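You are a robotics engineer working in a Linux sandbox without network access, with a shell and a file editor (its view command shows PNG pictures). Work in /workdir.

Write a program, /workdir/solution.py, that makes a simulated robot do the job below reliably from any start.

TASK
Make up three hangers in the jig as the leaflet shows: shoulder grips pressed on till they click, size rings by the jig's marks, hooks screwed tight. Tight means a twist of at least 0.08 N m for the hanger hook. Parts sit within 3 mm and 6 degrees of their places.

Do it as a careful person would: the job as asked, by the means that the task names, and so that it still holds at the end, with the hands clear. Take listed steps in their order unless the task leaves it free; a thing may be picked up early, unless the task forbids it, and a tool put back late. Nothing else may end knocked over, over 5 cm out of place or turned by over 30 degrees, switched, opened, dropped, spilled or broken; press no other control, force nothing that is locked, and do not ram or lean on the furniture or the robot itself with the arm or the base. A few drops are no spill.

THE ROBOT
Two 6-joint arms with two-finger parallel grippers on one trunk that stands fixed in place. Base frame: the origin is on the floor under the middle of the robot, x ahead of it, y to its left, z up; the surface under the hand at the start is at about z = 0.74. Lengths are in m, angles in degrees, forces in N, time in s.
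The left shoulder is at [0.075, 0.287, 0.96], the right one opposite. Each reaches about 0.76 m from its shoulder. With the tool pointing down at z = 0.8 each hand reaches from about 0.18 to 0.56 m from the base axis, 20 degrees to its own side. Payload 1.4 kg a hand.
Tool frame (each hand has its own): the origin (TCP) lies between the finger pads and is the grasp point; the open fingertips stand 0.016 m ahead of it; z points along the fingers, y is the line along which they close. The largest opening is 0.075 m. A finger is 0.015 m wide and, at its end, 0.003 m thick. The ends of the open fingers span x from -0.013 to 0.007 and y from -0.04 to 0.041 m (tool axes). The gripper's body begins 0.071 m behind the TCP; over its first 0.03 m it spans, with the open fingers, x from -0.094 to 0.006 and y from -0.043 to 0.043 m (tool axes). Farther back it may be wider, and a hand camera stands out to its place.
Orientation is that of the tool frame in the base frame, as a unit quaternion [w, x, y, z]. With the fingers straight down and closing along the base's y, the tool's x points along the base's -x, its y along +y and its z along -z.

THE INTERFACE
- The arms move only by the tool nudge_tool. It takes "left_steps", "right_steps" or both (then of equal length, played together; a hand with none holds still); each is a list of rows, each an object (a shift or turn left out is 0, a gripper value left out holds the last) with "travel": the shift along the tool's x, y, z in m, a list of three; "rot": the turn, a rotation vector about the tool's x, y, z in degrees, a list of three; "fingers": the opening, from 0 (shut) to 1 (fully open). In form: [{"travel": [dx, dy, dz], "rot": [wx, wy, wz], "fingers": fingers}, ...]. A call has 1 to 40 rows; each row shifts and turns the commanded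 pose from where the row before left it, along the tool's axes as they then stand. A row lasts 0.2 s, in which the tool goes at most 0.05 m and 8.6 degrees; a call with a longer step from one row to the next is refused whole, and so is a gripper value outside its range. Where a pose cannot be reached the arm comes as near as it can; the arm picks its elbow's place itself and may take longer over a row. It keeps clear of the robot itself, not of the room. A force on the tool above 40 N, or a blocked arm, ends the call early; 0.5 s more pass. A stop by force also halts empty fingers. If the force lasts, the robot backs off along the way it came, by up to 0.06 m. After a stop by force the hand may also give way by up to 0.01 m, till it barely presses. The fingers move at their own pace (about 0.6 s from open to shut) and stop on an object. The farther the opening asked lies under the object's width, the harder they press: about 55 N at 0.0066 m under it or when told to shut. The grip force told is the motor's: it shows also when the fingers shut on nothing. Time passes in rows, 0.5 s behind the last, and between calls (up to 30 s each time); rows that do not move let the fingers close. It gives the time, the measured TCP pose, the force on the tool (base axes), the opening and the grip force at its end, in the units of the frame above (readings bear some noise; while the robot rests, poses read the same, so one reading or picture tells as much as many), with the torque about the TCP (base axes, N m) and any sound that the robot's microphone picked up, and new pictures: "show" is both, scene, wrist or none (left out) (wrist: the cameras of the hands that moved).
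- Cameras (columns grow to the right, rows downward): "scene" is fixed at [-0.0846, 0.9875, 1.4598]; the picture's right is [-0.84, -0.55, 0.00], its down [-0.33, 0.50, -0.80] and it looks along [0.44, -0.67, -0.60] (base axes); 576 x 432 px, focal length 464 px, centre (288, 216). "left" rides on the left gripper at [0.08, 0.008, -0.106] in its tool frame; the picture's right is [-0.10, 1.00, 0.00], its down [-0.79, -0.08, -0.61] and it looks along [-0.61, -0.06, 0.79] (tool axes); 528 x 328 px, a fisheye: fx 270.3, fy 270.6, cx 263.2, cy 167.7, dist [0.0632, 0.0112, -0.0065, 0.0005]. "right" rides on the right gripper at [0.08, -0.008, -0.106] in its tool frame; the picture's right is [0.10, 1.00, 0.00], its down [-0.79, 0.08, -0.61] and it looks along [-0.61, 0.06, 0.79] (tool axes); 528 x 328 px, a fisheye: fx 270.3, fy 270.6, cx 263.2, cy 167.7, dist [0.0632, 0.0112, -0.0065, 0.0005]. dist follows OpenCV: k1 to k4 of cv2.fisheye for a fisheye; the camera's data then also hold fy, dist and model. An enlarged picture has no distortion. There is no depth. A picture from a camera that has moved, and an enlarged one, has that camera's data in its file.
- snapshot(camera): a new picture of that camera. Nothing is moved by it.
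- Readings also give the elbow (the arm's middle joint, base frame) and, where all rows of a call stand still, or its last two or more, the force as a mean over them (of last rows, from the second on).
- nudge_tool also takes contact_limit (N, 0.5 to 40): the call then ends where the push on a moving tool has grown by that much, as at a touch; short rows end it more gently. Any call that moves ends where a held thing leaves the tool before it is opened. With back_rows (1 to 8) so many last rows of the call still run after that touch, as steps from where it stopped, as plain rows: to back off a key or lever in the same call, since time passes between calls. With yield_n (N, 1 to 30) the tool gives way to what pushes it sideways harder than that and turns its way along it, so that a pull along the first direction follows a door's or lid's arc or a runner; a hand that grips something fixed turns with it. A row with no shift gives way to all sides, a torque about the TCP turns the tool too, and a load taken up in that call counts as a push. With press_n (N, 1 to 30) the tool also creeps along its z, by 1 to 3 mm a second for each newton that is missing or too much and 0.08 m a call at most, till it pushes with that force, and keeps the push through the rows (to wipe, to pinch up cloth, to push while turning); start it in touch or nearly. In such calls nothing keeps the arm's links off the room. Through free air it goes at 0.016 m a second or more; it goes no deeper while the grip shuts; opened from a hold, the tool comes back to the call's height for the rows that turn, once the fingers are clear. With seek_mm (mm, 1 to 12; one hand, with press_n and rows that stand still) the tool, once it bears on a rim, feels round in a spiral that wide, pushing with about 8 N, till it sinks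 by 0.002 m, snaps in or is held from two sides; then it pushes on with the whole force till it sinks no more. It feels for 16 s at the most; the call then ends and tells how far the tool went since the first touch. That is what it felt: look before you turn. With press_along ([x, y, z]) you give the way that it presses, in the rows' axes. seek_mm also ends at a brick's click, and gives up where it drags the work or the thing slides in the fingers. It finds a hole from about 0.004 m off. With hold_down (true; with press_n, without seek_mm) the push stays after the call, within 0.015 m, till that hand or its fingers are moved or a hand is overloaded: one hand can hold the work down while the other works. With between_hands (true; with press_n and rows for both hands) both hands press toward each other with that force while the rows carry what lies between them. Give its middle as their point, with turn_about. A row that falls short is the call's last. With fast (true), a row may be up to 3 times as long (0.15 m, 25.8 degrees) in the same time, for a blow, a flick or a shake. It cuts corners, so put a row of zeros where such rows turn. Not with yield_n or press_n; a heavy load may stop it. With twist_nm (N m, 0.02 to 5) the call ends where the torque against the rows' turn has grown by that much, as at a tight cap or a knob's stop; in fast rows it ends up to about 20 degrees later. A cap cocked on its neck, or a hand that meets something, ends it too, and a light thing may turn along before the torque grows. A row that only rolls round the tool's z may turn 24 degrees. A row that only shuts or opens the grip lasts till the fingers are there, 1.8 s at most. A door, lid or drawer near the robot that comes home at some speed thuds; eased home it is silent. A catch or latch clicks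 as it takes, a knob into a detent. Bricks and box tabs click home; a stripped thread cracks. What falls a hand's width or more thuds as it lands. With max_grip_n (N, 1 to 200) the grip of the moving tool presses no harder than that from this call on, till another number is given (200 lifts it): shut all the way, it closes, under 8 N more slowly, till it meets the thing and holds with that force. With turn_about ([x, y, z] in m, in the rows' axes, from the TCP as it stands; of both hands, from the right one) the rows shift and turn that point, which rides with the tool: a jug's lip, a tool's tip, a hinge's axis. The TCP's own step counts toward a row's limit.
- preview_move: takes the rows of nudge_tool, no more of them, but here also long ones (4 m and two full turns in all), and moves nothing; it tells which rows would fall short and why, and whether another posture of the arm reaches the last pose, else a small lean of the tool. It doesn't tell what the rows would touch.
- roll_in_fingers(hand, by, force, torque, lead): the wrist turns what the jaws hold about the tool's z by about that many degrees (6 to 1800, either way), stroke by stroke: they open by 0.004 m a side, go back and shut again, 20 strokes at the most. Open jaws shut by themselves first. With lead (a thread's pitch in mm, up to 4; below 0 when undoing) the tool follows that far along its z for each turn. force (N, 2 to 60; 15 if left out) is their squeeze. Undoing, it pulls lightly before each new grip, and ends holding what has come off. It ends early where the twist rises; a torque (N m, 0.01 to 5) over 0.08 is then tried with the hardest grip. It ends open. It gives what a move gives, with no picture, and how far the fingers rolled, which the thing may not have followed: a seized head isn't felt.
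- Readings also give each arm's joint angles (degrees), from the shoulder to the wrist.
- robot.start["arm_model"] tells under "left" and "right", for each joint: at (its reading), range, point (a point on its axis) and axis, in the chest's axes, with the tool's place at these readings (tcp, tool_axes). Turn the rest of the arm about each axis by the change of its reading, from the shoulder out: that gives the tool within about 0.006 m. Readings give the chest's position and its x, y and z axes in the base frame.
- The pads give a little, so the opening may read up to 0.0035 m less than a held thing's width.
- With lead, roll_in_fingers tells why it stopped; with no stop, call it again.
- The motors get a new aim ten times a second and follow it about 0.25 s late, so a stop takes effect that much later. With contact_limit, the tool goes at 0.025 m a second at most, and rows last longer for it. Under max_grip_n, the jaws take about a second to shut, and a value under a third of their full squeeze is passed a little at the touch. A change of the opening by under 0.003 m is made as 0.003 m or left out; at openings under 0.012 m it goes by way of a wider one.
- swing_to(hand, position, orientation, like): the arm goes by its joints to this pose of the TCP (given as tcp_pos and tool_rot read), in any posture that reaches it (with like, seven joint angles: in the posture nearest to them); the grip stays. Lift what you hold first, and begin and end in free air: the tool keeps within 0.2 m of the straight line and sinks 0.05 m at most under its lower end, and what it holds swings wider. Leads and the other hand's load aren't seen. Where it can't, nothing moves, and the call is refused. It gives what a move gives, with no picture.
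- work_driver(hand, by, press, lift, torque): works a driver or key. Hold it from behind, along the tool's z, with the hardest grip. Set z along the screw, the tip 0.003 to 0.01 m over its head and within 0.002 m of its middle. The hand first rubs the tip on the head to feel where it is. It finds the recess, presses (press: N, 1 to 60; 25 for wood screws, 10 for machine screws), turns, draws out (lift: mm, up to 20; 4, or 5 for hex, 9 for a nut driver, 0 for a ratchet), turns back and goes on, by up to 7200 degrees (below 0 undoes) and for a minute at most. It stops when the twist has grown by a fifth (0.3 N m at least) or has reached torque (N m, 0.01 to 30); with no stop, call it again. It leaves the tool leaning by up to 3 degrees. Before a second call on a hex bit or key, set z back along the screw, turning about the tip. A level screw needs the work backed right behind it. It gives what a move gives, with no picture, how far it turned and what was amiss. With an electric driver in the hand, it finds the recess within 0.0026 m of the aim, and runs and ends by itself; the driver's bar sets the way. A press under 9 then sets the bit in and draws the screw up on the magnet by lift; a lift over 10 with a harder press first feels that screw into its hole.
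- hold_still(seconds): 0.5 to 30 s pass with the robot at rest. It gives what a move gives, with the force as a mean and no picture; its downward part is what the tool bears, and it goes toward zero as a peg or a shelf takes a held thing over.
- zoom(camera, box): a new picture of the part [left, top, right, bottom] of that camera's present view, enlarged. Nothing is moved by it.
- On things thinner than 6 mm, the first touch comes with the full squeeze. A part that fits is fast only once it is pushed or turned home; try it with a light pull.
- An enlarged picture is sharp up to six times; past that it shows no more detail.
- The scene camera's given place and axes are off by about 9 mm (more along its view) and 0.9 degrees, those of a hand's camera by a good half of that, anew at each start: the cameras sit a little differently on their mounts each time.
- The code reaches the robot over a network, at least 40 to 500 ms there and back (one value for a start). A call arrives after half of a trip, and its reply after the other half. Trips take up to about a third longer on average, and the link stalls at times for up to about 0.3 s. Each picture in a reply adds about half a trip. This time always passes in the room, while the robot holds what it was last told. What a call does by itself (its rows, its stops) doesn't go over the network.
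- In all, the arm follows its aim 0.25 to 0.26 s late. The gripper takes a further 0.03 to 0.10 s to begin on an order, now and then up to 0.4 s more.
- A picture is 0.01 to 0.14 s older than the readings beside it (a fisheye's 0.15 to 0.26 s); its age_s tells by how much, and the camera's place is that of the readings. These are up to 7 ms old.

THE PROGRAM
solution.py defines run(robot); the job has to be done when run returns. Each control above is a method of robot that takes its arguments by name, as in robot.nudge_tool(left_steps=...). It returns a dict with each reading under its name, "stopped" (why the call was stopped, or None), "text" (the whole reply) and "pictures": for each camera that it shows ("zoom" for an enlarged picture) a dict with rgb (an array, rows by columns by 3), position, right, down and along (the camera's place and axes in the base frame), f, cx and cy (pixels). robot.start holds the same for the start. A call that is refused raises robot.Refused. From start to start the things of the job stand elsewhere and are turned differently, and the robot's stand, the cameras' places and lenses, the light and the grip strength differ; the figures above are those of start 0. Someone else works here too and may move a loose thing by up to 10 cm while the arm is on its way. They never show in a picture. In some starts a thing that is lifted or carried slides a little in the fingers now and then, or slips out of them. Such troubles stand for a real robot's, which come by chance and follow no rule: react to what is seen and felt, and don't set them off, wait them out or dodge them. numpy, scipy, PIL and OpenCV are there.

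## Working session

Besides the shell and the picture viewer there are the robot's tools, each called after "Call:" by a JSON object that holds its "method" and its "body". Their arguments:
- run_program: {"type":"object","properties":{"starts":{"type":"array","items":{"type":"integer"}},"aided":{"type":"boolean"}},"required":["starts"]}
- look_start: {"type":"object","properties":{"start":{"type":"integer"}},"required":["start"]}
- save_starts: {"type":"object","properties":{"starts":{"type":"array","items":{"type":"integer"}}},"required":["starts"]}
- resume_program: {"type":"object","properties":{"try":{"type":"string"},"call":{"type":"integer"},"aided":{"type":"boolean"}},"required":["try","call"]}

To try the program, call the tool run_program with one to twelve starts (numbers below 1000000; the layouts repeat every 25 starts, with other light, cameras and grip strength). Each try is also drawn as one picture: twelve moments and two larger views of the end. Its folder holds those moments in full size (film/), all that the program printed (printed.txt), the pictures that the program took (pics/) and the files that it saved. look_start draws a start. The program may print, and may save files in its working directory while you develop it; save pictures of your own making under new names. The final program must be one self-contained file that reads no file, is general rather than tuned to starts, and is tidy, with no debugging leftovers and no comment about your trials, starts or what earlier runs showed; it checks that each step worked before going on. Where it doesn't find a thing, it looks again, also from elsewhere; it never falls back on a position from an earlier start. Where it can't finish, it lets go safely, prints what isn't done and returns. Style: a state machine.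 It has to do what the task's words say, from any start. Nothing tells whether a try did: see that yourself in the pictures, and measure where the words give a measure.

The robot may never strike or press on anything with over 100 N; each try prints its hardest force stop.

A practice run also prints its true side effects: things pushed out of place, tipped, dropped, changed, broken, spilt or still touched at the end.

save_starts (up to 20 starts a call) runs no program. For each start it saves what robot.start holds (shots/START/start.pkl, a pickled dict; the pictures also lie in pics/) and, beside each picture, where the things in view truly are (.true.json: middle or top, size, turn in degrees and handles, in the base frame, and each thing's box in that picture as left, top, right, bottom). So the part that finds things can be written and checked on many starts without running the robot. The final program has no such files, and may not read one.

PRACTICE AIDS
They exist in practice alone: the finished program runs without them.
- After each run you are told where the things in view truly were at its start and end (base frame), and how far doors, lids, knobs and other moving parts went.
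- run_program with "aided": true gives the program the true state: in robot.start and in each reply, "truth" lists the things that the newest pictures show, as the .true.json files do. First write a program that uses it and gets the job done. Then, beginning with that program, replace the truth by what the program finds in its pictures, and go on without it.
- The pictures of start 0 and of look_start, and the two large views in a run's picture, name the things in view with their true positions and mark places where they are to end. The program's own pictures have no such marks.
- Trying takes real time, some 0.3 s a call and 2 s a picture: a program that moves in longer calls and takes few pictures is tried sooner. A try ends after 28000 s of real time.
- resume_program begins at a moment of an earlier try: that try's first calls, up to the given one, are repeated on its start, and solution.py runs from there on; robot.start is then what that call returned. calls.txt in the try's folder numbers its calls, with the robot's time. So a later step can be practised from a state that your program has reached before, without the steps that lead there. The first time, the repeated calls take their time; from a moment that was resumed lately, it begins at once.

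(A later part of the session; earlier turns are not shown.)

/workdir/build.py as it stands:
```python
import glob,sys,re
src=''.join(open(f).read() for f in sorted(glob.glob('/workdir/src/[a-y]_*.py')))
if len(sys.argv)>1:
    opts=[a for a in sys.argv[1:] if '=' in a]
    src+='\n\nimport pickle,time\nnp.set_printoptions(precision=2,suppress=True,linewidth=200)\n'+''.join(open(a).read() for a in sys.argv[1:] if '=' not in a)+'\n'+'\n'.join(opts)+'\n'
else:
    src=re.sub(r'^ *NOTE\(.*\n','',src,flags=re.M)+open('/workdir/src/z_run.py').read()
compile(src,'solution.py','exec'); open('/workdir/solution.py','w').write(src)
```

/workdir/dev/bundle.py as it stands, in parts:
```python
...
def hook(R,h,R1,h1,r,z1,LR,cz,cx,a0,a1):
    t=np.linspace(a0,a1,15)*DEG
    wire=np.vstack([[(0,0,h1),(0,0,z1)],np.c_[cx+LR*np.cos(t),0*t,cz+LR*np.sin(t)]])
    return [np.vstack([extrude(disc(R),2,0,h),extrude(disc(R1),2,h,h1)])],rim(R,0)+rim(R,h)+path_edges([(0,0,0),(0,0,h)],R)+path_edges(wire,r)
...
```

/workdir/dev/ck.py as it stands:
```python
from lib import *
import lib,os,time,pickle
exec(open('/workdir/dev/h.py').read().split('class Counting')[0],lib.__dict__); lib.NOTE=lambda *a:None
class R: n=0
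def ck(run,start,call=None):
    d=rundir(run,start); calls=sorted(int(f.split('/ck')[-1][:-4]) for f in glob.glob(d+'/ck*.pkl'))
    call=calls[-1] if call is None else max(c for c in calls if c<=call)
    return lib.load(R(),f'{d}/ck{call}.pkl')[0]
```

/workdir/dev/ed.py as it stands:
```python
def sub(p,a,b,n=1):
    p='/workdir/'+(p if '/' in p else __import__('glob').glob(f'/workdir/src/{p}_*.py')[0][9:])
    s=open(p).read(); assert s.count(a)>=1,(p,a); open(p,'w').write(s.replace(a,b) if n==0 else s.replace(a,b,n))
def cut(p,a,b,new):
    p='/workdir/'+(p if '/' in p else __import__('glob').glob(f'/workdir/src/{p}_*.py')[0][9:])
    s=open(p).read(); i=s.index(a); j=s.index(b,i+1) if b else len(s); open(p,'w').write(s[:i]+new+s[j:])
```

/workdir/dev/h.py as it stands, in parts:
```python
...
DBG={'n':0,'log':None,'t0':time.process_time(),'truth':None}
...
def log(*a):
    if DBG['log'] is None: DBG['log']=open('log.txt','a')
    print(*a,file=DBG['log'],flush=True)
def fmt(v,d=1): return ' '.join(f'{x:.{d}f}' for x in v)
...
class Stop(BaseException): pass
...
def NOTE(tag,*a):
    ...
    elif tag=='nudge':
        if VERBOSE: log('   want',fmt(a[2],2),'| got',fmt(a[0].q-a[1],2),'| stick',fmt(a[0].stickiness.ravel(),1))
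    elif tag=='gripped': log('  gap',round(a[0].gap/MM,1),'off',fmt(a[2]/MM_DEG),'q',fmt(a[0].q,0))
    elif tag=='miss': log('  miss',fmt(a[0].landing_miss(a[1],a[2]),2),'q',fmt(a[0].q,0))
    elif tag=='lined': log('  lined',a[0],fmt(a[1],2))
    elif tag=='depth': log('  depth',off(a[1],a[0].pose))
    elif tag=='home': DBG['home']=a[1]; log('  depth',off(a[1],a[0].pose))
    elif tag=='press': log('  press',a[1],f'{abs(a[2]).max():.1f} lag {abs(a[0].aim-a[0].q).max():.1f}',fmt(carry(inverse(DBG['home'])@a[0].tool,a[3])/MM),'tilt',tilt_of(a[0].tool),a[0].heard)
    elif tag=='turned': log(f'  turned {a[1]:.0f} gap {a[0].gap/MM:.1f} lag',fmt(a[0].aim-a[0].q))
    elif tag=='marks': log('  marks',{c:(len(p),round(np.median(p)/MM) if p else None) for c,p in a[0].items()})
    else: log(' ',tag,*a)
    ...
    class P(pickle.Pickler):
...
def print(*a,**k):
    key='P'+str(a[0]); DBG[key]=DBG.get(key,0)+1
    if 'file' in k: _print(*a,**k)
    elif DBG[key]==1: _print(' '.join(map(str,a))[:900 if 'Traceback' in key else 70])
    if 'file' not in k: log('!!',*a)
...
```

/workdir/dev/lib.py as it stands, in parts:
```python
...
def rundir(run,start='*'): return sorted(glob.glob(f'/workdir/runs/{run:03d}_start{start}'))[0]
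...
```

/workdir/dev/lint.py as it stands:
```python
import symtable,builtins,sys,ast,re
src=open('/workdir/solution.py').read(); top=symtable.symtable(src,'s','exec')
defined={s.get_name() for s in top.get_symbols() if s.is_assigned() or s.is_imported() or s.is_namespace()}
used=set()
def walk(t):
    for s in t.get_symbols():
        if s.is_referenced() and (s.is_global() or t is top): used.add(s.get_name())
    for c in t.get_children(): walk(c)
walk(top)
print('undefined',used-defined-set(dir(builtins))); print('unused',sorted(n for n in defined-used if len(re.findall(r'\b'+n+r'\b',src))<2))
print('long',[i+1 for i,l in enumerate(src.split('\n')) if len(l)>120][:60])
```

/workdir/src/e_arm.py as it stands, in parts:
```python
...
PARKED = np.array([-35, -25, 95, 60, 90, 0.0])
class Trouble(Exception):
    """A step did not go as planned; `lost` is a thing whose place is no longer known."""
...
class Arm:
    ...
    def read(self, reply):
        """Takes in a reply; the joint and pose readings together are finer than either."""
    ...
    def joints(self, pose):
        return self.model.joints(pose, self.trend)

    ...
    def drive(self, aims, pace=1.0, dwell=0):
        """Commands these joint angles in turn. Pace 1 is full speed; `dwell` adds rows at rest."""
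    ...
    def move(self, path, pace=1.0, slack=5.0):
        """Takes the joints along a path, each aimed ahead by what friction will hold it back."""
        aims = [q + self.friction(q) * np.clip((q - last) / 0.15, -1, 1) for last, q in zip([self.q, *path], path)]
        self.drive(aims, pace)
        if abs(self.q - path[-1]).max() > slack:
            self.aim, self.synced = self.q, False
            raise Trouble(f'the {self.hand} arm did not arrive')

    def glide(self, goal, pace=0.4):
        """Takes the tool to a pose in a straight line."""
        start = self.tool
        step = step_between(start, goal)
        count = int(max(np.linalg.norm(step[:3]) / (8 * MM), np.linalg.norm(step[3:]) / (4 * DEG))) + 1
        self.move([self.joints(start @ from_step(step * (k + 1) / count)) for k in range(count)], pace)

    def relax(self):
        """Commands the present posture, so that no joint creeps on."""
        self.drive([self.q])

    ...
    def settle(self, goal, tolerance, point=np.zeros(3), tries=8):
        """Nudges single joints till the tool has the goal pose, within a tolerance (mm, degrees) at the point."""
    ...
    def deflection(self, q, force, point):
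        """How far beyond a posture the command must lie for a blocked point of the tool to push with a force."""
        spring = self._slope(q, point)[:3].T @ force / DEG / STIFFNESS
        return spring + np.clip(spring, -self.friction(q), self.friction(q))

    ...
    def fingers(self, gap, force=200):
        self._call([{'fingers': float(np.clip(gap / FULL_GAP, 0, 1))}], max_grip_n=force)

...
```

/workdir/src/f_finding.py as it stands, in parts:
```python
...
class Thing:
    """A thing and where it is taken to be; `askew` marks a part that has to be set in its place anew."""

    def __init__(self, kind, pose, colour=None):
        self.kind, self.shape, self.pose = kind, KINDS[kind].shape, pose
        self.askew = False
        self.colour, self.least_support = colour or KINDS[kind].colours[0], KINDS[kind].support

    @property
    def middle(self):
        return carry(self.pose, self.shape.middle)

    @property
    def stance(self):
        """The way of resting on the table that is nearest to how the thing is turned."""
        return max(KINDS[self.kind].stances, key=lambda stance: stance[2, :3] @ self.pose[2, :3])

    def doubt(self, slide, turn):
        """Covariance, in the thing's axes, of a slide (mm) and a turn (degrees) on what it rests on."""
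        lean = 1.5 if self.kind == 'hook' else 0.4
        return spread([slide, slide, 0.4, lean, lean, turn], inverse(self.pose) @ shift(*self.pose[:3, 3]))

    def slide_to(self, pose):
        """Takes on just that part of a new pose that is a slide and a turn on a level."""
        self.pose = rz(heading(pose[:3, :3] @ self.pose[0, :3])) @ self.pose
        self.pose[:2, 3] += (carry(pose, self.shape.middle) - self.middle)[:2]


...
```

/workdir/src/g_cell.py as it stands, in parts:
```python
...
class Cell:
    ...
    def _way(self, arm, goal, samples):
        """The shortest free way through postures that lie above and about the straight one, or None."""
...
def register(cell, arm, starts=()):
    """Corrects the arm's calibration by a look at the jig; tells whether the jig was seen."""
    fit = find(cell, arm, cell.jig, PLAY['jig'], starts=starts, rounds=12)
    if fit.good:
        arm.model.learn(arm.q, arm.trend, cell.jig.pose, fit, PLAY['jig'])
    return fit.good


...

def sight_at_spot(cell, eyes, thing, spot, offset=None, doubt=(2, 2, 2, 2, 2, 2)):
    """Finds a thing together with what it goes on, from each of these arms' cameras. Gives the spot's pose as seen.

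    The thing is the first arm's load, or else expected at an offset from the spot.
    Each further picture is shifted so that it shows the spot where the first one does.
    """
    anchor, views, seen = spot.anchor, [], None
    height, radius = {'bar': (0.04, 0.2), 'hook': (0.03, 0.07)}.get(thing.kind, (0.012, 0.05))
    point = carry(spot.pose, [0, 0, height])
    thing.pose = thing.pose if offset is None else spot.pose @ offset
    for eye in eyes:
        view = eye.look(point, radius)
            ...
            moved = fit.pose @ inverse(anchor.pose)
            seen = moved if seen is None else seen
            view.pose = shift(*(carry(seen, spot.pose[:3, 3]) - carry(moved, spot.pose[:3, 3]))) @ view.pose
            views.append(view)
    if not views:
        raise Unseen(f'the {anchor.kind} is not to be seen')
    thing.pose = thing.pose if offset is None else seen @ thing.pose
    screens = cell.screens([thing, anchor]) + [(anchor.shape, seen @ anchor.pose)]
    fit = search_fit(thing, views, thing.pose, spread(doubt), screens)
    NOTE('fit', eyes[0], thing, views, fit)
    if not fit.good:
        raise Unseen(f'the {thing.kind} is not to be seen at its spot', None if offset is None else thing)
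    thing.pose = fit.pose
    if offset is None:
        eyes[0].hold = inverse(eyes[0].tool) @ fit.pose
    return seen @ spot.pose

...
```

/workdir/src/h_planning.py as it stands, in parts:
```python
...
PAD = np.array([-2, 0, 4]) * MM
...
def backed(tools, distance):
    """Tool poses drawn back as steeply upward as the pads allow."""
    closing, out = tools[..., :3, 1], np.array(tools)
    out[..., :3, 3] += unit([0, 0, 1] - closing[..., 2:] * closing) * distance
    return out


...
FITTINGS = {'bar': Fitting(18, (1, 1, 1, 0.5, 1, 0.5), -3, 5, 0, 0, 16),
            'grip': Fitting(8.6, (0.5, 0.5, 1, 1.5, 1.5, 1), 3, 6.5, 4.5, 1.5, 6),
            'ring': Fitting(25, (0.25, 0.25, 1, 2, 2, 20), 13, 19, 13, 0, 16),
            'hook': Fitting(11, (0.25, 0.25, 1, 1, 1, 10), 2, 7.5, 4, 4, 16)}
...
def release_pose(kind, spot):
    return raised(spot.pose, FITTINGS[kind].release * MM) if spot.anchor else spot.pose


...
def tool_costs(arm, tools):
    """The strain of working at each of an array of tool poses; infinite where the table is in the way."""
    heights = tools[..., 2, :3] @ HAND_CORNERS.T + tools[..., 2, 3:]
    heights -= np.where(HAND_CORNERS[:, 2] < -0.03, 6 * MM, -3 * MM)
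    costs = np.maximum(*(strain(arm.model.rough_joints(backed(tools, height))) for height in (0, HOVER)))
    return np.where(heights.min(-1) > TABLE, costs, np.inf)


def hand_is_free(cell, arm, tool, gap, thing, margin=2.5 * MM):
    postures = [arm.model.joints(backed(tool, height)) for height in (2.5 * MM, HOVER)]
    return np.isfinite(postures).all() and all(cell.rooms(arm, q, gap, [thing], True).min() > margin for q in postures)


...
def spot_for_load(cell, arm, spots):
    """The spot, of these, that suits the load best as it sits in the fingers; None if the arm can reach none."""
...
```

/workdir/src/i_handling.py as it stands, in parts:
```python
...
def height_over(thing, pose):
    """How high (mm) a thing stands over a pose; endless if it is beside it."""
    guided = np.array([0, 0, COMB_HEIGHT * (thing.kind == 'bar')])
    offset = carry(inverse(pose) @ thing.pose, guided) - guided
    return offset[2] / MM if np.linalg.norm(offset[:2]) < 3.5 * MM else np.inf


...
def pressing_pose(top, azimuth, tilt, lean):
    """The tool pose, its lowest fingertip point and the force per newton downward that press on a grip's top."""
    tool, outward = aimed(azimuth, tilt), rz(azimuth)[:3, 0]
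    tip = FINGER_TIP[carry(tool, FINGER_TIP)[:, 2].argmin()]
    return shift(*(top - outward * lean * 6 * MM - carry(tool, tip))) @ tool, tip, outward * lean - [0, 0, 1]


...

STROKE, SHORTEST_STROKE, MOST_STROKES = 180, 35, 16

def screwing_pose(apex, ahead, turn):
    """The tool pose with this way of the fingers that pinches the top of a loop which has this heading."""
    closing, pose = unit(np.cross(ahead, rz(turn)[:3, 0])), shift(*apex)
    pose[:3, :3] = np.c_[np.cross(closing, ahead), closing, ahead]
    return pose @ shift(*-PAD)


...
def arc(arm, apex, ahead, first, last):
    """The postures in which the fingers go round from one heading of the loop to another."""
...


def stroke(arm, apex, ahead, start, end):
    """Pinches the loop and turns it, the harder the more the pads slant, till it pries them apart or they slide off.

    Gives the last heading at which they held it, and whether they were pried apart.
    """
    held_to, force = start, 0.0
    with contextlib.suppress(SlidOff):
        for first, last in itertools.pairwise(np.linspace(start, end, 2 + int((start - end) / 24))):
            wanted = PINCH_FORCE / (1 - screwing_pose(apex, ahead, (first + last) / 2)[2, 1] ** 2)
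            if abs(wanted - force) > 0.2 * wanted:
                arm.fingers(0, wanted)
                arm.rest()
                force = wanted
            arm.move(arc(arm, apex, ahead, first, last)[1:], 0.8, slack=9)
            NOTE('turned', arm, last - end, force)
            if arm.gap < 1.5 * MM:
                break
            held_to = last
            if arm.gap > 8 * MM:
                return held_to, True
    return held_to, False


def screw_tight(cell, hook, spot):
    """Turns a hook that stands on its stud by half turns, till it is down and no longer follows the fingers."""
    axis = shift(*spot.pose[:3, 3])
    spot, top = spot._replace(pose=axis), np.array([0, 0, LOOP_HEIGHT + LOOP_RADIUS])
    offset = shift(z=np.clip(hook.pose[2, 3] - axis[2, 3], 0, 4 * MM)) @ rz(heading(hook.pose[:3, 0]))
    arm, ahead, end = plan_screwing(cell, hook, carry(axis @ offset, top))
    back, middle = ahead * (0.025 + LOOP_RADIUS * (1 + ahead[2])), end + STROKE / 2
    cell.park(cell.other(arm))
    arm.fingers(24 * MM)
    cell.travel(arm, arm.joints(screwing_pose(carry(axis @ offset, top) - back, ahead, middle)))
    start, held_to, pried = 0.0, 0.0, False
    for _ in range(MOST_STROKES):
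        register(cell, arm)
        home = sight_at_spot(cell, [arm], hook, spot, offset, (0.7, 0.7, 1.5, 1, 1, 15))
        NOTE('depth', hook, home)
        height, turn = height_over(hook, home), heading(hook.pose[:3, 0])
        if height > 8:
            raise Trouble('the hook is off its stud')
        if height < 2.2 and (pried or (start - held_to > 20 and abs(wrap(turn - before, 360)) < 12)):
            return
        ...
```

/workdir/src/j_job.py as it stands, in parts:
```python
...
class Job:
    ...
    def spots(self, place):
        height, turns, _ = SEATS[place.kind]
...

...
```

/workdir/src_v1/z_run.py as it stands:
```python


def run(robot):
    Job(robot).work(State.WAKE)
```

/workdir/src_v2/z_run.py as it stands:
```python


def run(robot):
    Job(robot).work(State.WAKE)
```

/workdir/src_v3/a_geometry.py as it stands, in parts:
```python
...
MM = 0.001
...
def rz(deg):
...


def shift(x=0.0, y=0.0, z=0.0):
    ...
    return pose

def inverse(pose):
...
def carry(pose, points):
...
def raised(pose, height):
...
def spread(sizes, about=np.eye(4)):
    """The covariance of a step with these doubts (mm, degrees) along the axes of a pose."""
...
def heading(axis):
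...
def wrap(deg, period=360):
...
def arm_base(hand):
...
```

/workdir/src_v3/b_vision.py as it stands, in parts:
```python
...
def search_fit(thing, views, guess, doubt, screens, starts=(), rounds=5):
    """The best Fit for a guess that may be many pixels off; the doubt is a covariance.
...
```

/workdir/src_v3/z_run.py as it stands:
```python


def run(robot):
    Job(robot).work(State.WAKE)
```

```bash
cd /workdir/dev && python3 - <<'E'
from ed import *
cut('i','    start, held_to, pried = 0.0, 0.0, False',None,'''    swept, pried = 0.0, False
    for _ in range(MOST_STROKES):
        register(cell, arm)
        home = sight_at_spot(cell, [arm], hook, spot, offset @ rz(-swept), (0.7, 0.7, 1.5, 1, 1, 20),
                             np.arange(20, min(swept + 10, 90), 20))
        NOTE('depth', hook, home)
        height, turn = height_over(hook, home), heading(hook.pose[:3, 0])
        followed = wrap(heading(offset[:3, 0]) - turn - swept / 2) + swept / 2
        if height > 8:
            raise Trouble('the hook is off its stud')
        if height < 2.2 and (pried or followed < min(12, swept - 25)) and swept:
            return
        offset = shift(z=np.clip(height, 0, 4) * MM) @ rz(turn)
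        apex = carry(axis @ offset, top) - [0, 0, MM]
        start = end + SHORTEST_STROKE + (turn - end - SHORTEST_STROKE) % STROKE
        arm.move(arc(arm, apex - back, ahead, middle, start))
        arm.glide(screwing_pose(apex, ahead, start))
        arm.settle(screwing_pose(apex, ahead, start), np.array([1, 1, 1.5, 2, 2, 2]), PAD, 5)
        swept, pried = stroke(arm, apex, ahead, start, end)
        arm.relax()
        arm.fingers(24 * MM)
        arm.glide(screwing_pose(apex - back, ahead, start - swept))
        arm.move(arc(arm, apex - back, ahead, start - swept, middle))
        arm.relax()
    raise Trouble('the hook does not get tight')
''')
sub('i','''    Gives the last heading at which they held it, and whether they were pried apart.
    """
    held_to, force = start, 0.0''','''    Gives the angle through which they held it, and whether they were pried apart.
    """
    swept, force = 0.0, 0.0''')
sub('i','''            held_to = last
            if arm.gap > 8 * MM:
                return held_to, True
    return held_to, False''','''            swept = start - last
            if arm.gap > 8 * MM:
                return swept, True
    return swept, False''')
sub('i','STROKE, SHORTEST_STROKE, MOST_STROKES = 180, 35, 16','STROKE, SHORTEST_STROKE, MOST_STROKES, PINCH_FORCE = 180, 35, 20, 15')
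sub('i','if height < 2.2 and (pried or followed < min(12, swept - 25)) and swept:','if height < 2.2 and swept and (pried or followed < min(12, swept - 25)):')
sub('g','doubt=(2, 2, 2, 2, 2, 2)):','doubt=(2, 2, 2, 2, 2, 2), turns=()):')
sub('g','''    The thing is the first arm's load, or else expected at an offset from the spot.''','''    The thing is the first arm's load, or else expected at an offset from the spot, perhaps with one of some turns.''')
sub('g','fit = search_fit(thing, views, thing.pose, spread(doubt), screens)','fit = search_fit(thing, views, thing.pose, spread(doubt), screens, [thing.pose @ rz(turn) for turn in turns])')
sub('dev/h.py',"""log(f'  turned {a[1]:.0f} gap""","""log(f'  turned {a[1]:.0f} F{a[2]:.0f} gap""")
E
cd .. && python3 build.py && python3 dev/lint.py; cat dev/lib.py | head -30; cat dev/t92.py
```

```text
undefined set()
unused ['run']
long [1008, 1384, 1598, 1653, 2010, 2229]
import glob,json,pickle,sys,time
_src=''.join(open(f).read() for f in sorted(glob.glob('/workdir/src/[a-y]_*.py')))
exec(compile(_src,'/workdir/dev/_all.py','exec')); open('/workdir/dev/_all.py','w').write(_src)
from mont import mont
np.set_printoptions(precision=2,suppress=True,linewidth=200)
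def rundir(run,start='*'): return sorted(glob.glob(f'/workdir/runs/{run:03d}_start{start}'))[0]
def loadpic(run,n,kind='*',start='*'):
    f=sorted(glob.glob(f'{rundir(run,start)}/pics/{n:03d}_{kind}.png'))[0]
    p=json.load(open(f[:-4]+'.json')); p['rgb']=cv2.imread(f)[:,:,::-1].copy(); return p
def overlay(view,items,s=1,screens=(),im=None,col=(0,255,0)):
    if im is None: im=cv2.resize(view.rgb[:,:,::-1],None,fx=s,fy=s,interpolation=cv2.INTER_CUBIC)
    for shape,pose in items:
        P=carry(pose,shape.outline(carry(inverse(pose),view.pose[:3,3]))[0]); P=P[unhidden(view,P,screens)]
        uv=np.round((view.project(P)+.5)*s-.5).astype(int); im[uv[:,1],uv[:,0]]=col
    return im
def wire(view,corners,im,s=1,col=(0,200,255)):
    H=ConvexHull(corners)
    for i,(tri,nb) in enumerate(zip(H.simplices,H.neighbors)):
        for k in range(3):
            if H.equations[i,:3]@H.equations[nb[k],:3]<0.999:
                a,b=corners[np.delete(tri,k)]; uv=(view.project(a+(b-a)*np.linspace(0,1,12)[:,None])+.5)*s-.5
                cv2.polylines(im,[np.round(uv.clip(-5000,5000)).astype(np.int32)],False,col,1)
    return im
from ck import *
import lib,sys
from multiprocessing import Pool
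def one(a):
    run,s=a
    job=ck(run,s,125); cell=job.cell; out=[]
    for arm in cell.arms: arm.load=None; arm.q=lib.PARKED.copy()
    bars=cell.of_kind('bar'); txt=f'{s} jig {np.round(cell.jig.pose[:2,3],3)}'
    for p in job.places:
        if p.kind=='bar': p.thing=bars.pop(); p.thing.pose=job.spots(p)[0].pose if p.slot==2 else cell.jig.pose@lib.shift(lib.SLOTS[p.slot],0,lib.REST_HEIGHT); continue
        loose=[t for t in cell.of_kind(p.kind) if all(o.thing is not t for o in job.places) and (p.kind!='ring' or t.colour==job.marks[p.slot])]
        txt+=f' |{p.kind[0]} '
        try:
            for k in range(4):
                t=lib.next_transfer(cell,loose,job.spots(p),[]); t.thing.pose=t.spot.pose
                c=lib.tool_costs(t.arm,lib.release_pose(p.kind,t.spot)@t.grasp.pose)
                txt+=f'{t.arm.hand[0]}{t.grasp.width*1000:.0f}/{lib.tilt_of(t.spot.pose@t.grasp.pose)}/{c:.1f}'+('' if t.final else ('P>' if t.spot.anchor else 'T>'))+('L' if t.final and t.spot.cost else '')
                if t.final: break
            p.thing=t.thing
            if p.kind=='hook':
                arm,ahead,end=lib.plan_screwing(cell,p.thing,lib.carry(p.thing.pose,[0,0,.085])); txt+=f' s{arm.hand[0]}{lib.angle_between(ahead,[0,0,-1]):.0f}'
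            if p.kind=='grip':
                arm,way=lib.plan_pressing(cell,p.thing,lib.carry(p.thing.pose,[0,0,.017]))
        except lib.Trouble as e: txt+=str(e)
    return txt
with Pool(2) as P:
    for t in P.imap(one,[(25,0),(25,7)]+[(29,s) for s in (26,27,28,29,30,31,34,35,36)]+[(28,33)]): print(t)
```

```bash
cd /workdir/dev && python3 - <<'E'
from ed import *
sub('f','KINDS[kind].shape, pose\n        self.askew = False\n','KINDS[kind].shape, pose\n')
sub('f','''set in its place anew."""
''','''set in its place anew."""

    askew = False
''')
E
nproc; cat > t120.py <<'E'
from ck import *
import lib,sys,re
from multiprocessing import Pool
def way(cell,arm,goal):
    for n in (0,60,250):
        p=cell._way(arm,goal,n)
        if p: return n,p
    return -1,None
def one(s):
    d=rundir(36,s); out=[]; t0=time.process_time(); stat={0:0,60:0,250:0,-1:0}
    for m in re.finditer(r'^DELIVER call (\d+)',open(d+'/log.txt').read(),re.M):
        job=ck(36,s,int(m[1])); cell=job.cell; thing,arm,grasp,stop,final=job.transfer
        if not arm.load: continue
        other=cell.other(arm); other.q=lib.PARKED.copy(); q0=arm.q.copy()
        spot=lib.spot_for_load(cell,arm,job.spots(job.place) if final else [stop])
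        if not spot: out.append(f'{m[1]} nospot'); continue
        entry=lib.raised(spot.pose,lib.FITTINGS[thing.kind].entry*MM) if spot.anchor else spot.pose
        legs=[('h28',arm.joints(lib.raised(entry@inverse(arm.hold),.028))),('h11',arm.joints(lib.raised(entry@inverse(arm.hold),.011)))]
        def go(name,goal):
            n,p=way(cell,arm,goal); stat[n]+=1
            if n in(-1,250): out.append(f'{m[1]} {thing.kind} {name} {n}')
            arm.q=goal
        for name,goal in legs: go(name,goal)
        start_pose=thing.pose; thing.pose=spot.pose; arm.load=None; arm.gap+=0.012
        arm.q=arm.joints(lib.backed(lib.release_pose(thing.kind,spot)@inverse(arm.hold),.034)); go('park',lib.PARKED.copy())
        thing.pose=lib.raised(start_pose,-.034); go('pick',q0)
    return s,stat,out,round(time.process_time()-t0)
with Pool(2) as P:
    for t in P.imap(one,[12,13,14,15,16,17,18,19,20,21,26,34]): print(t,flush=True)
E
(python3 t120.py > t120.out 2>&1; python3 t92.py > t92.out 2>&1) &
cd /workdir && python3 build.py dev/h.py "RESUME='/workdir/runs/036_start34/ck590.pkl'" "STOP='job.place.kind==\"ring\"'"; ls runs/036_start34/ck59*.pkl; grep -n "call 590" runs/036_start34/log.txt
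```

```text
2
runs/036_start34/ck590.pkl
385:FASTEN call 590 cpu 163 [the right grip of the far hanger] 
```

Call:
{"method": "resume_program", "body": {"try": "036_start34", "call": 590}}

```text
start 34: the program ran to its end; ended at 1426 s after 403 calls; force stops 0; side effects: none; picture: runs/038_start34/film.png
truly, at the start (base frame, m): hanger bar middle [0.557, 0.44, 0.746], turned 178.0 degrees; red size ring middle [0.392, -0.223, 0.747], turned -18.0 degrees; hanger bar middle [0.595, 0.58, 0.746], turned 178.0 degrees; green size ring middle [0.459, -0.339, 0.747], turned -161.0 degrees; hanger bar middle [0.573, -0.11, 0.746], turned 0.0 degrees; yellow size ring middle [0.559, -0.188, 0.747], turned -166.0 degrees; hanger hook middle [0.636, -0.241, 0.794], turned -88.0 degrees; shoulder grip middle [0.442, 0.282, 0.748], turned 28.0 degrees; shoulder grip middle [0.395, 0.197, 0.748], turned -147.0 degrees; hanger hook middle [0.566, -0.244, 0.794], turned -88.0 degrees; shoulder grip middle [0.469, 0.204, 0.748], turned 70.0 degrees; shoulder grip middle [0.442, 0.114, 0.748], turned 35.0 degrees; hanger hook middle [0.496, -0.246, 0.794], turned -88.0 degrees; shoulder grip middle [0.397, 0.062, 0.748], turned 11.0 degrees; shoulder grip middle [0.432, 0.0, 0.748], turned 172.0 degrees; hook holder middle [0.566, -0.244, 0.751], turned -88.0 degrees
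truly, at the end (base frame, m): hanger bar middle [0.665, 0.17, 0.819], turned 90.0 degrees; red size ring middle [0.392, -0.223, 0.747], turned -18.0 degrees; hanger bar middle [0.595, 0.169, 0.82], turned 90.0 degrees; green size ring middle [0.459, -0.339, 0.747], turned -161.0 degrees; hanger bar middle [0.525, 0.17, 0.819], turned 90.0 degrees; yellow size ring middle [0.559, -0.188, 0.747], turned -166.0 degrees; hanger hook middle [0.636, -0.241, 0.794], turned -88.0 degrees; shoulder grip middle [0.442, 0.282, 0.748], turned 28.0 degrees; shoulder grip middle [0.395, 0.197, 0.748], turned -147.0 degrees; hanger hook middle [0.566, -0.244, 0.794], turned -88.0 degrees; shoulder grip middle [0.664, 0.014, 0.79], turned 90.0 degrees; shoulder grip middle [0.666, 0.326, 0.789], turned 90.0 degrees; hanger hook middle [0.496, -0.246, 0.794], turned -88.0 degrees; shoulder grip middle [0.397, 0.062, 0.748], turned 11.0 degrees; shoulder grip middle [0.432, 0.0, 0.748], turned 172.0 degrees
FASTEN: the grip did not click home
Not done: the right grip of the far hanger, the left grip of the middl
calls 993 cpu 58 done 4 MB 127
```

```bash
cd /workdir; grep -v " jig \| bar " runs/038_start34/log.txt | head -75 | cut -c1-170; cat dev/t120.out dev/t92.out
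```

```text
FASTEN call 590 cpu 0 [the right grip of the far hanger] 
  o3 c597 l grip 0.78/223/0.97/2 | -0.5 -1.3 -0.2 0.1 0.8 -0.9
  depth 0.5 1.3 1.3 -0.1 -0.8 -0.9
  lined 5 0.65 -0.50 -0.00 -0.44 0.38 0.05
  press 4 3.3 lag 5.7 -5.5 5.0 13.9 tilt 48 
  press -14 5.0 lag 0.0 -10.0 4.6 10.9 tilt 51 
  press -18 5.0 lag 0.0 -9.6 4.1 8.1 tilt 54 
  press -22 5.0 lag 0.0 -5.9 4.9 10.6 tilt 56 
  TEXT 610 stops so far: 1 stopped in row 8 (left hand): the arm was blocked (hand on something outside); the commanded pose is now the measured one | q 30 62 65 -6 108 1
  STOPPED stopped in row 8 (left hand): the arm was blocked (hand on something outside); the commanded pose is now the measured one call 610 F -2.1 1.6 4.5
  TEXT 612 stops so far: 1 | q 30 60 68 -9 108 19
  o6 c618 l grip 0.80/227/0.97/1 | -0.8 -0.7 -0.2 0.1 0.4 -0.5
  depth 0.8 0.7 1.3 -0.2 -0.4 -0.5
  lined 3 -0.31 0.33 -0.00 0.57 -0.47 0.26
  press 4 3.3 lag 2.9 -0.1 1.2 13.5 tilt 45 
  press 7 4.6 lag 3.9 -0.6 1.8 11.5 tilt 44 
  STOPPED stopped in row 4 (left hand): the arm was blocked (hand on something outside); the commanded pose is now the measured one call 627 F -6.2 4.3 0.0
  o9 c637 l grip 0.75/220/0.97/3 | 0.5 -1.5 -0.6 0.2 0.7 -0.3
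  depth -0.5 1.5 0.9 -0.2 -0.7 -0.3
  lined 4 0.38 -0.89 -0.00 0.36 -0.86 -0.04
  press 4 3.3 lag 3.1 1.6 0.7 12.9 tilt 44 
  press 7 4.6 lag 4.6 1.7 1.1 11.3 tilt 44 
  press 10 6.0 lag 7.1 2.3 1.1 9.3 tilt 44 
  press -14 7.6 lag 0.0 2.1 1.1 9.3 tilt 44 
  STOPPED stopped in row 8 (left hand): the arm was blocked (hand on something outside); the commanded pose is now the measured one call 649 F -3.7 2.4 0.7
  o11 c653 l grip 0.76/220/0.97/6 | 0.4 -1.5 0.8 0.4 0.5 -0.0
  depth -0.4 1.5 0.9 -0.4 -0.5 -0.2
!! FASTEN: the grip did not click home
RECOVER call 653 cpu 12 [the right grip of the far hanger] 
CHOOSE call 658 cpu 12 [the right grip of the far hanger] 
FASTEN call 658 cpu 12 [the right grip of the far hanger] 
  o14 c665 l grip 0.80/222/0.97/2 | -0.2 -1.3 -0.3 0.2 0.9 -0.5
  depth 0.2 1.3 1.2 -0.2 -0.9 -0.5
  lined 4 0.67 -0.79 -0.00 0.96 -0.52 0.24
  press 4 3.3 lag 3.3 1.3 1.2 13.5 tilt 45 
  press 7 4.6 lag 4.8 1.6 1.4 11.5 tilt 45 
  STOPPED stopped in row 4 (left hand): the arm was blocked (hand on something outside); the commanded pose is now the measured one call 675 F -0.1 -0.7 1.1
  o17 c683 l grip 0.76/222/0.97/2 | -0.1 -1.3 -0.3 0.1 0.7 -0.5
  depth 0.1 1.3 1.2 -0.1 -0.7 -0.5
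  lined 1 0.64 -0.66 -0.00 0.46 -1.24 0.23
  press 4 3.3 lag 2.8 0.8 1.0 13.1 tilt 44 
  press 7 4.7 lag 4.4 1.0 1.0 11.1 tilt 44 
  press 10 6.0 lag 5.8 1.1 1.4 9.2 tilt 43 
  press -14 7.4 lag 0.0 1.0 1.5 9.1 tilt 43 
  press -18 7.4 lag 0.0 2.8 0.7 8.2 tilt 44 
  STOPPED stopped in row 8 (left hand): the arm was blocked (hand on something outside); the commanded pose is now the measured one call 693 F -3.5 2.8 1.2
  o20 c701 l grip 0.83/224/0.97/6 | -2.0 -0.1 0.8 0.3 2.7 -0.7
  depth 2.0 0.1 2.3 -0.3 -2.7 -0.7
  lined 3 -0.17 0.08 -0.00 0.73 -0.50 0.48
  press 4 3.3 lag 3.2 -0.2 -0.4 13.4 tilt 45 
  press 7 4.7 lag 6.1 -5.2 -0.1 11.0 tilt 46 
  press -14 6.5 lag 0.0 -12.8 -0.0 2.5 tilt 49 
  press -18 6.5 lag 0.0 -12.1 -0.3 1.0 tilt 52 
  STOPPED stopped in row 8 (left hand): the arm was blocked (hand on something outside); the commanded pose is now the measured one call 712 F -1.9 0.4 2.8
  o22 c716 l grip 0.78/222/0.97/2 | -0.2 -0.8 1.1 0.4 -0.4 0.2
  depth 0.2 0.8 1.1 -0.4 0.3 -0.1
!! FASTEN: the grip did not click home
RECOVER call 716 cpu 19 [the right grip of the far hanger] 
CHOOSE call 721 cpu 19 [the right grip of the far hanger] 
FASTEN call 721 cpu 19 [the right grip of the far hanger] 
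  o25 c726 l grip 0.82/210/0.97/1 | -0.2 -1.0 -0.2 0.1 -0.3 -0.3
  depth 0.2 1.0 1.3 -0.1 0.3 -0.3
  lined 1 0.02 -0.53 -0.00 0.49 -0.38 0.18
  press 4 3.3 lag 3.0 -0.1 0.9 13.2 tilt 45 
  press 7 4.6 lag 6.3 -4.2 2.7 11.6 tilt 46 
  press -14 6.5 lag 0.0 -14.3 3.6 4.3 tilt 50 
  press -18 6.5 lag 0.0 -14.2 3.6 3.0 tilt 53 
  STOPPED stopped in row 8 (left hand): the arm was blocked (hand on something outside); the commanded pose is now the measured one call 735 F -2.7 1.5 2.5
  o28 c743 l grip 0.80/225/0.97/1 | -0.9 -0.6 -0.1 0.1 0.5 -0.5
  depth 0.9 0.6 1.4 -0.1 -0.5 -0.5
  lined 3 -0.61 -0.09 -0.00 1.09 -0.72 0.37
  press 4 3.3 lag 5.0 -5.9 3.6 13.5 tilt 47 
  press 7 4.9 lag 6.3 -9.9 2.3 11.4 tilt 47 
  press -14 6.9 lag 0.0 -16.3 2.0 3.9 tilt 50 
  press -18 6.9 lag 0.0 -15.0 2.2 2.8 tilt 52 
(12, {0: 78, 60: 1, 250: 1, -1: 0}, ['250 bar h28 250'], 21)
(13, {0: 71, 60: 1, 250: 0, -1: 0}, [], 12)
(14, {0: 68, 60: 0, 250: 0, -1: 0}, ['387 nospot'], 8)
(15, {0: 55, 60: 0, 250: 1, -1: 0}, ['318 bar h28 250', '835 nospot'], 13)
(16, {0: 83, 60: 2, 250: 2, -1: 1}, ['213 bar h28 250', '550 nospot', '816 bar h28 -1', '820 bar h28 250'], 43)
(17, {0: 72, 60: 0, 250: 0, -1: 0}, [], 9)
(18, {0: 69, 60: 2, 250: 1, -1: 0}, ['355 bar h28 250'], 22)
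(19, {0: 16, 60: 0, 250: 0, -1: 0}, [], 3)
(20, {0: 71, 60: 0, 250: 1, -1: 0}, ['314 bar h28 250'], 18)
(21, {0: 69, 60: 2, 250: 1, -1: 0}, ['108 bar h28 250'], 15)
(26, {0: 80, 60: 0, 250: 0, -1: 0}, [], 11)
(34, {0: 29, 60: 2, 250: 1, -1: 0}, ['352 bar h28 250'], 16)
0 jig [0.43 0.21] |g l20/10/0.1 |g l20/16/0.1 |g l32/2/0.1 |g l32/4/0.1 |g l32/2/0.0 |g l20/2/0.0 |r l20/36/0.0 |r l20/18/0.0 |r l20/27/0.0 |h r48/54/0.3 sl15 |h r48/41/0.0 sl10 |h r48/41/0.0 sl10
7 jig [0.43 0.38] |g l32/16/0.0 |g l32/10/0.0 |g l20/4/0.1 |g l20/16/0.0 |g l32/22/0.0 |g l20/14/0.0 |r l20/18/0.0 |r l20/9/0.1 |r l20/18/0.0 |h l48/20/0.1 sl15 |h l48/40/0.0 sl10 |h l48/50/0.0 sl10
26 jig [0.59 0.08] |g l32/34/0.0 |g r32/46/0.0 |g l32/22/0.0 |g r32/46/0.0 |g l32/10/0.0 |g r20/22/0.1 |r r20/0/0.0T>l20/45/0.1 |r r20/45/0.5 |r r20/36/0.0 |h r48/61/0.1 sl50 |h r48/44/0.0 sl35 |h r48/36/0.0 sl25
27 jig [0.45 0.34] |g l32/28/0.0 |g l32/22/0.0 |g l32/16/0.0 |g l32/10/0.1 |g l32/10/0.0 |g l20/28/0.0T>l32/10/0.0 |r l20/45/0.0 |r l20/18/0.0 |r l20/9/0.1 |h l48/60/0.0 sl25 |h r48/48/0.0T>l48/22/0.0 sl15 |h r48/70/0.1 sl10
28 jig [0.41 0.23] |g l32/10/0.1 |g l32/22/0.0 |g l20/4/0.0 |g l20/10/0.1 |g l20/14/0.0 |g r32/34/0.0 |r l20/27/0.0 |r l20/36/0.0 |r l20/45/0.0 |h r48/61/0.0 sl15 |h r48/48/0.0 sl10 |h r48/44/0.0 sl10
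29 jig [0.4  0.23] |g l32/10/0.1 |g l20/14/0.8 |g l20/4/0.0 |g l20/10/0.1 |g l20/2/0.0 |g l32/4/0.1 |r l20/27/0.0 |r l20/45/0.0 |r l20/36/0.0 |h r48/61/0.0 sl15 |h r48/44/0.1 sl15 |h r48/41/0.0 sl10
30 jig [0.53 0.21] |g l32/22/0.1 |g l32/34/0.0 |g l32/10/0.0 |g l32/22/0.0 |g l20/4/0.0 |g l32/10/0.0 |r l20/36/0.0 |r l20/45/0.0 |r l20/27/0.0 |h r48/22/0.0T>l48/41/0.0 sl30 |h r48/63/0.0 sl15 |h r48/54/0.0 sl10
31 jig [0.47 0.23] |g l32/16/0.0 |g l32/28/0.0 |g l32/10/0.0 |g l32/16/0.0 |g l32/4/0.0 |g l20/16/0.0 |r r20/0/0.0T>l20/27/0.0 |r l20/18/0.0 |r l20/27/0.0 |h r48/70/0.1 sl25 |h r48/54/0.0 sl15 |h r48/54/0.0 sl10
34 jig [0.59 0.17] |g l32/34/0.0 |g l32/52/0.0 |g l32/22/0.0 |g l32/40/0.0 |g l32/10/0.0 |g l32/22/0.0 |r l20/45/0.0 |r r20/0/0.0T>l20/27/0.0 |r r20/9/0.0T>l20/18/0.0 |h r4/10/0.0T>l48/40/0.0 sl45 |h r48/61/0.1 sl30 |h r48/44/0.1 sl15
35 jig [0.46 0.22] |g l32/16/0.0 |g l32/28/0.0 |g l32/10/0.0 |g l32/16/0.0 |g l32/4/0.0 |g l20/16/0.0 |r l20/27/0.0 |r r20/0/0.0T>l20/18/0.0 |r l20/45/0.0 |h r48/70/0.2 sl25 |h r48/54/0.0 sl15 |h r48/53/0.0 sl10
36 jig [0.47 0.23] |g l32/16/0.0 |g l32/28/0.0 |g l32/10/0.0 |g r20/40/0.0 |g l32/8/0.3 |g r20/28/0.0 |r l20/27/0.0 |r l20/27/0.0 |r l20/45/0.0 |h r48/70/0.1 sl25 |h r48/54/0.0 sl15 |h r48/60/0.0 sl10
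33 jig [0.42 0.32] |g l32/16/0.0 |g l20/10/0.1 |g l20/4/0.0 |g l20/2/0.1 |g l32/4/0.0 |g l20/2/0.0 |r l20/27/0.0 |r l20/9/0.1 |r l20/45/0.1 |h l48/50/0.0 sl15 |h l48/60/0.0 sl10 |h r48/61/0.0 sl10
```

```bash
cd /workdir && cat > dev/x41.py <<'E'
LEAN=0.15
def plan_pressing(cell,grip,top):
    arm=cell.arms[0]; az=heading(top-arm_base('left'))
    for tilt in range(30,60,2):
        tool,tip,force=pressing_pose(top,az,tilt,LEAN)
        if np.isfinite(tool_costs(arm,tool)) and arm.joints(tool)[2]>47:
            log('plan',tilt,fmt(arm.joints(tool)),fmt(arm.deflection(arm.joints(tool),force*16,tip)),hand_is_free(cell,arm,tool,0,grip),[hand_is_free(cell,arm,pressing_pose(top,az,tilt+k,LEAN)[0],0,grip) for k in (4,8,12,16,20)])
            return arm,(az,tilt,LEAN)
def push_till_click(arm,force,tip):
    for newtons in (4,7):
        push=arm.deflection(arm.q,force*[newtons>4,newtons>4,1]*newtons,tip); arm.drive([arm.q+push],0.5,dwell=2); NOTE('press',arm,newtons,push,tip)
    push=arm.deflection(arm.q,force*19,tip); log('push',fmt(push))
    try: arm.drive([arm.q+push],1.0,dwell=5)
    finally: NOTE('press',arm,19,push,tip); DBG['end']=1
def PEEK(tag,a):
    if tag=='fit' and 'end' in DBG: raise Stop
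E
python3 build.py dev/h.py dev/x41.py "RESUME='/workdir/runs/036_start34/ck590.pkl'" "STOP='robot.n>595'" VERBOSE=True
```

```text
(no output)
```

Call:
{"method": "resume_program", "body": {"try": "036_start34", "call": 590}}

```text
start 34: the program ran to its end; ended at 839 s after 22 calls; force stops 0; side effects: none; picture: runs/039_start34/film.png
truly, at the start (base frame, m): hanger bar middle [0.557, 0.44, 0.746], turned 178.0 degrees; red size ring middle [0.392, -0.223, 0.747], turned -18.0 degrees; hanger bar middle [0.595, 0.58, 0.746], turned 178.0 degrees; green size ring middle [0.459, -0.339, 0.747], turned -161.0 degrees; hanger bar middle [0.573, -0.11, 0.746], turned 0.0 degrees; yellow size ring middle [0.559, -0.188, 0.747], turned -166.0 degrees; hanger hook middle [0.636, -0.241, 0.794], turned -88.0 degrees; shoulder grip middle [0.442, 0.282, 0.748], turned 28.0 degrees; shoulder grip middle [0.395, 0.197, 0.748], turned -147.0 degrees; hanger hook middle [0.566, -0.244, 0.794], turned -88.0 degrees; shoulder grip middle [0.469, 0.204, 0.748], turned 70.0 degrees; shoulder grip middle [0.442, 0.114, 0.748], turned 35.0 degrees; hanger hook middle [0.496, -0.246, 0.794], turned -88.0 degrees; shoulder grip middle [0.397, 0.062, 0.748], turned 11.0 degrees; shoulder grip middle [0.432, 0.0, 0.748], turned 172.0 degrees; hook holder middle [0.566, -0.244, 0.751], turned -88.0 degrees
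truly, at the end (base frame, m): hanger bar middle [0.665, 0.17, 0.819], turned 90.0 degrees; red size ring middle [0.392, -0.223, 0.747], turned -18.0 degrees; hanger bar middle [0.595, 0.169, 0.82], turned 90.0 degrees; green size ring middle [0.459, -0.339, 0.747], turned -161.0 degrees; hanger bar middle [0.525, 0.17, 0.819], turned 90.0 degrees; yellow size ring middle [0.559, -0.188, 0.747], turned -166.0 degrees; hanger hook middle [0.636, -0.241, 0.794], turned -88.0 degrees; shoulder grip middle [0.442, 0.282, 0.748], turned 28.0 degrees; shoulder grip middle [0.395, 0.197, 0.748], turned -147.0 degrees; hanger hook middle [0.566, -0.244, 0.794], turned -88.0 degrees; shoulder grip middle [0.664, 0.014, 0.79], turned 89.0 degrees; hanger hook middle [0.496, -0.246, 0.794], turned -88.0 degrees; shoulder grip middle [0.397, 0.062, 0.748], turned 11.0 degrees; shoulder grip middle [0.432, 0.0, 0.748], turned 172.0 degrees; hanger leaflet middle [0.896, 0.169, 0.873], turned -97.0 degrees; hook holder middle [0.566, -0.244, 0.751], turned -88.0 degrees
calls 612 cpu 2 done 4 MB 124
```

```bash
cd /workdir && grep -v " jig \| bar \|want" runs/039_start34/log.txt | grep -A30 -E "^plan|lined" | cut -c1-230 | awk 'NR==1 || f; /lined/{f=1}' | head -24
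```

```text
plan 46 26.8 64.8 51.7 13.0 92.1 1.1 -0.0 8.7 5.0 13.2 -0.7 0.1 False [False, False, False, False, False]
   c 601 l aim 26.9 67.0 50.9 14.0 92.4 0.8 | lag 0.0 1.9 -0.2 0.2 0.1 -0.1 | F 0.6 0.1 2.1 | []
   c 602 l aim 26.9 65.1 51.1 13.8 92.3 0.9 | lag 0.0 0.1 -0.1 0.6 -0.0 0.0 | F 2.6 -1.5 0.8 | []
   c 603 l aim 26.9 68.4 53.2 17.8 92.1 0.9 | lag -0.1 3.0 1.6 5.5 -0.1 -0.1 | F 0.5 -0.6 6.4 | []
  press 4 4.6 lag 5.5 0.2 2.2 13.5 tilt 46 
   c 604 l aim 26.9 70.1 54.2 18.5 91.9 1.0 | lag 0.0 4.5 2.4 7.0 -0.2 0.0 | F -0.9 -0.7 8.7 | []
  press 7 6.3 lag 7.0 -0.8 2.8 11.4 tilt 47 
push -0.1 10.1 5.8 15.8 -0.8 0.1
   c 605 l aim 26.8 75.8 57.6 27.3 91.3 1.1 | lag -0.3 11.5 3.3 17.7 -1.0 0.4 | F -7.8 2.4 0.7 | ['stops so far: 1', 'stopped in row 9 (left hand): the arm was blocked (hand on something outside); the commanded pose is now the mea
  TEXT 605 stops so far: 1 stopped in row 9 (left hand): the arm was blocked (hand on something outside); the commanded pose is now the measured one | q 27 66 52 11 92 1
  STOPPED stopped in row 9 (left hand): the arm was blocked (hand on something outside); the commanded pose is now the measured one call 605 F -7.8 2.4 0.7
  press 19 15.8 lag 0.0 0.1 2.2 14.2 tilt 47 
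   c 607 l aim 27.0 60.5 49.3 16.4 92.3 0.7 | lag -0.0 -1.8 -1.5 1.6 -0.1 0.1 | F -0.4 -0.2 -3.5 | ['stops so far: 1']
  TEXT 607 stops so far: 1 | q 27 64 53 10 92 1
   c 608 l aim 27.0 62.4 50.8 14.8 92.4 0.6 | lag -0.1 -0.2 0.3 -0.4 0.1 0.0 | F 3.8 -2.1 0.2 | ['stops so far: 1']
plan 46 26.8 65.1 51.2 13.4 92.2 1.1 -0.0 8.8 5.0 13.1 -0.7 0.1 False [False, False, False, False, False]
   c 609 l aim 27.0 62.4 50.8 14.8 92.4 0.6 | lag -0.1 -0.2 0.2 -0.4 0.1 0.0 | F 3.0 -1.5 -0.2 | ['stops so far: 1']
   c 610 l aim 26.6 64.9 48.0 18.3 91.5 1.7 | lag -0.3 1.6 -0.9 1.4 -0.7 0.7 | F -6.1 3.2 0.8 | ['stops so far: 1']
!! calls 612 cpu 2 done 4 MB 124
```

```bash
cd /workdir && sed -i "s/arm=cell.arms\[0\]; az=heading(top-arm_base('left'))/arm=cell.arms[1]; az=heading(top-arm_base('right'))/" dev/x41.py && python3 build.py dev/h.py dev/x41.py "RESUME='/workdir/runs/036_start34/ck590.pkl'" "STOP='robot.n>595'" VERBOSE=True
```

```text
(no output)
```

Call:
{"method": "resume_program", "body": {"try": "036_start34", "call": 590}}

```text
start 34: the program ran to its end; ended at 837 s after 19 calls; force stops 0; side effects: none; picture: runs/040_start34/film.png
truly, at the start (base frame, m): hanger bar middle [0.557, 0.44, 0.746], turned 178.0 degrees; red size ring middle [0.392, -0.223, 0.747], turned -18.0 degrees; hanger bar middle [0.595, 0.58, 0.746], turned 178.0 degrees; green size ring middle [0.459, -0.339, 0.747], turned -161.0 degrees; hanger bar middle [0.573, -0.11, 0.746], turned 0.0 degrees; yellow size ring middle [0.559, -0.188, 0.747], turned -166.0 degrees; hanger hook middle [0.636, -0.241, 0.794], turned -88.0 degrees; shoulder grip middle [0.442, 0.282, 0.748], turned 28.0 degrees; shoulder grip middle [0.395, 0.197, 0.748], turned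 -147.0 degrees; hanger hook middle [0.566, -0.244, 0.794], turned -88.0 degrees; shoulder grip middle [0.469, 0.204, 0.748], turned 70.0 degrees; shoulder grip middle [0.442, 0.114, 0.748], turned 35.0 degrees; hanger hook middle [0.496, -0.246, 0.794], turned -88.0 degrees; shoulder grip middle [0.397, 0.062, 0.748], turned 11.0 degrees; shoulder grip middle [0.432, 0.0, 0.748], turned 172.0 degrees; hook holder middle [0.566, -0.244, 0.751], turned -88.0 degrees
truly, at the end (base frame, m): hanger bar middle [0.665, 0.17, 0.82], turned 90.0 degrees; red size ring middle [0.392, -0.223, 0.747], turned -18.0 degrees; hanger bar middle [0.595, 0.169, 0.82], turned 90.0 degrees; green size ring middle [0.459, -0.339, 0.747], turned -161.0 degrees; hanger bar middle [0.525, 0.17, 0.82], turned 90.0 degrees; yellow size ring middle [0.559, -0.188, 0.747], turned -166.0 degrees; hanger hook middle [0.636, -0.241, 0.794], turned -88.0 degrees; shoulder grip middle [0.442, 0.282, 0.748], turned 28.0 degrees; shoulder grip middle [0.395, 0.197, 0.748], turned -147.0 degrees; hanger hook middle [0.566, -0.244, 0.794], turned -88.0 degrees; shoulder grip middle [0.665, 0.014, 0.789], turned 90.0 degrees; shoulder grip middle [0.665, 0.326, 0.789], turned 90.0 degrees; hanger hook middle [0.496, -0.246, 0.794], turned -88.0 degrees; shoulder grip middle [0.397, 0.062, 0.748], turned 11.0 degrees; hanger leaflet middle [0.896, 0.169, 0.873], turned -97.0 degrees; hook holder middle [0.566, -0.244, 0.751], turned -88.0 degrees
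calls 609 cpu 2 done 5 MB 124
```

```bash
cd /workdir && grep -v " jig \| bar \|want" runs/040_start34/log.txt | cut -c1-230 | awk '/^plan/ || f; /lined/{f=1}' | head -16
```

```text
plan 48 27.5 67.4 48.3 11.9 88.5 -0.2 0.0 8.9 5.1 13.9 0.6 -0.1 True [True, True, True, True, True]
   c 602 r aim 27.5 70.4 45.9 13.3 88.9 -0.2 | lag -0.0 1.9 -0.2 0.4 0.0 -0.0 | F -6.5 -3.1 1.7 | []
   c 603 r aim 27.5 68.5 46.1 12.9 88.9 -0.2 | lag -0.0 0.0 0.2 -0.2 0.0 -0.0 | F -0.3 -0.3 0.4 | []
   c 604 r aim 27.5 72.0 47.8 17.8 89.0 -0.2 | lag 0.0 3.0 1.7 6.2 0.1 -0.1 | F 2.9 2.5 6.6 | []
  press 4 4.8 lag 6.2 -2.6 -1.1 13.6 tilt 49 
   c 605 r aim 27.5 73.8 48.8 18.3 89.1 -0.1 | lag -0.0 4.6 2.6 6.8 0.3 -0.0 | F -2.5 -0.8 8.9 | []
  press 7 6.7 lag 6.7 -2.1 -0.8 11.3 tilt 49 
push 0.0 10.4 6.0 16.6 0.5 -0.1
   c 606 r aim 27.5 79.5 52.2 28.1 89.3 -0.2 | lag -0.0 10.8 4.4 19.4 0.4 0.2 | F -7.3 -3.2 1.4 | ['heard: snap', 'stops so far: 1', 'stopped in row 9 (right hand): the arm was blocked (hand on something outside); the commanded po
  HEARD snap call 606
  TEXT 606 heard: snap stops so far: 1 stopped in row 9 (right hand): the arm was blocked (hand on something outside); the commanded pose is now the measured one | q 27 69 46 12 89 -0
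  STOPPED stopped in row 9 (right hand): the arm was blocked (hand on something outside); the commanded pose is now the measured one call 606 F -7.3 -3.2 1.4
  press 19 16.6 lag 0.0 -6.0 -2.4 12.8 tilt 50 snap
   c 608 r aim 27.5 65.0 42.9 15.2 89.0 -0.5 | lag 0.0 -2.0 -1.4 1.9 0.0 0.0 | F -0.9 0.0 -1.9 | ['stops so far: 1']
  TEXT 608 stops so far: 1 | q 28 69 47 9 89 -0
   c 609 r aim 27.5 67.0 44.3 13.3 89.0 -0.5 | lag -0.0 -0.3 0.4 -0.6 0.0 -0.0 | F 4.1 2.0 0.6 | ['stops so far: 1']
```

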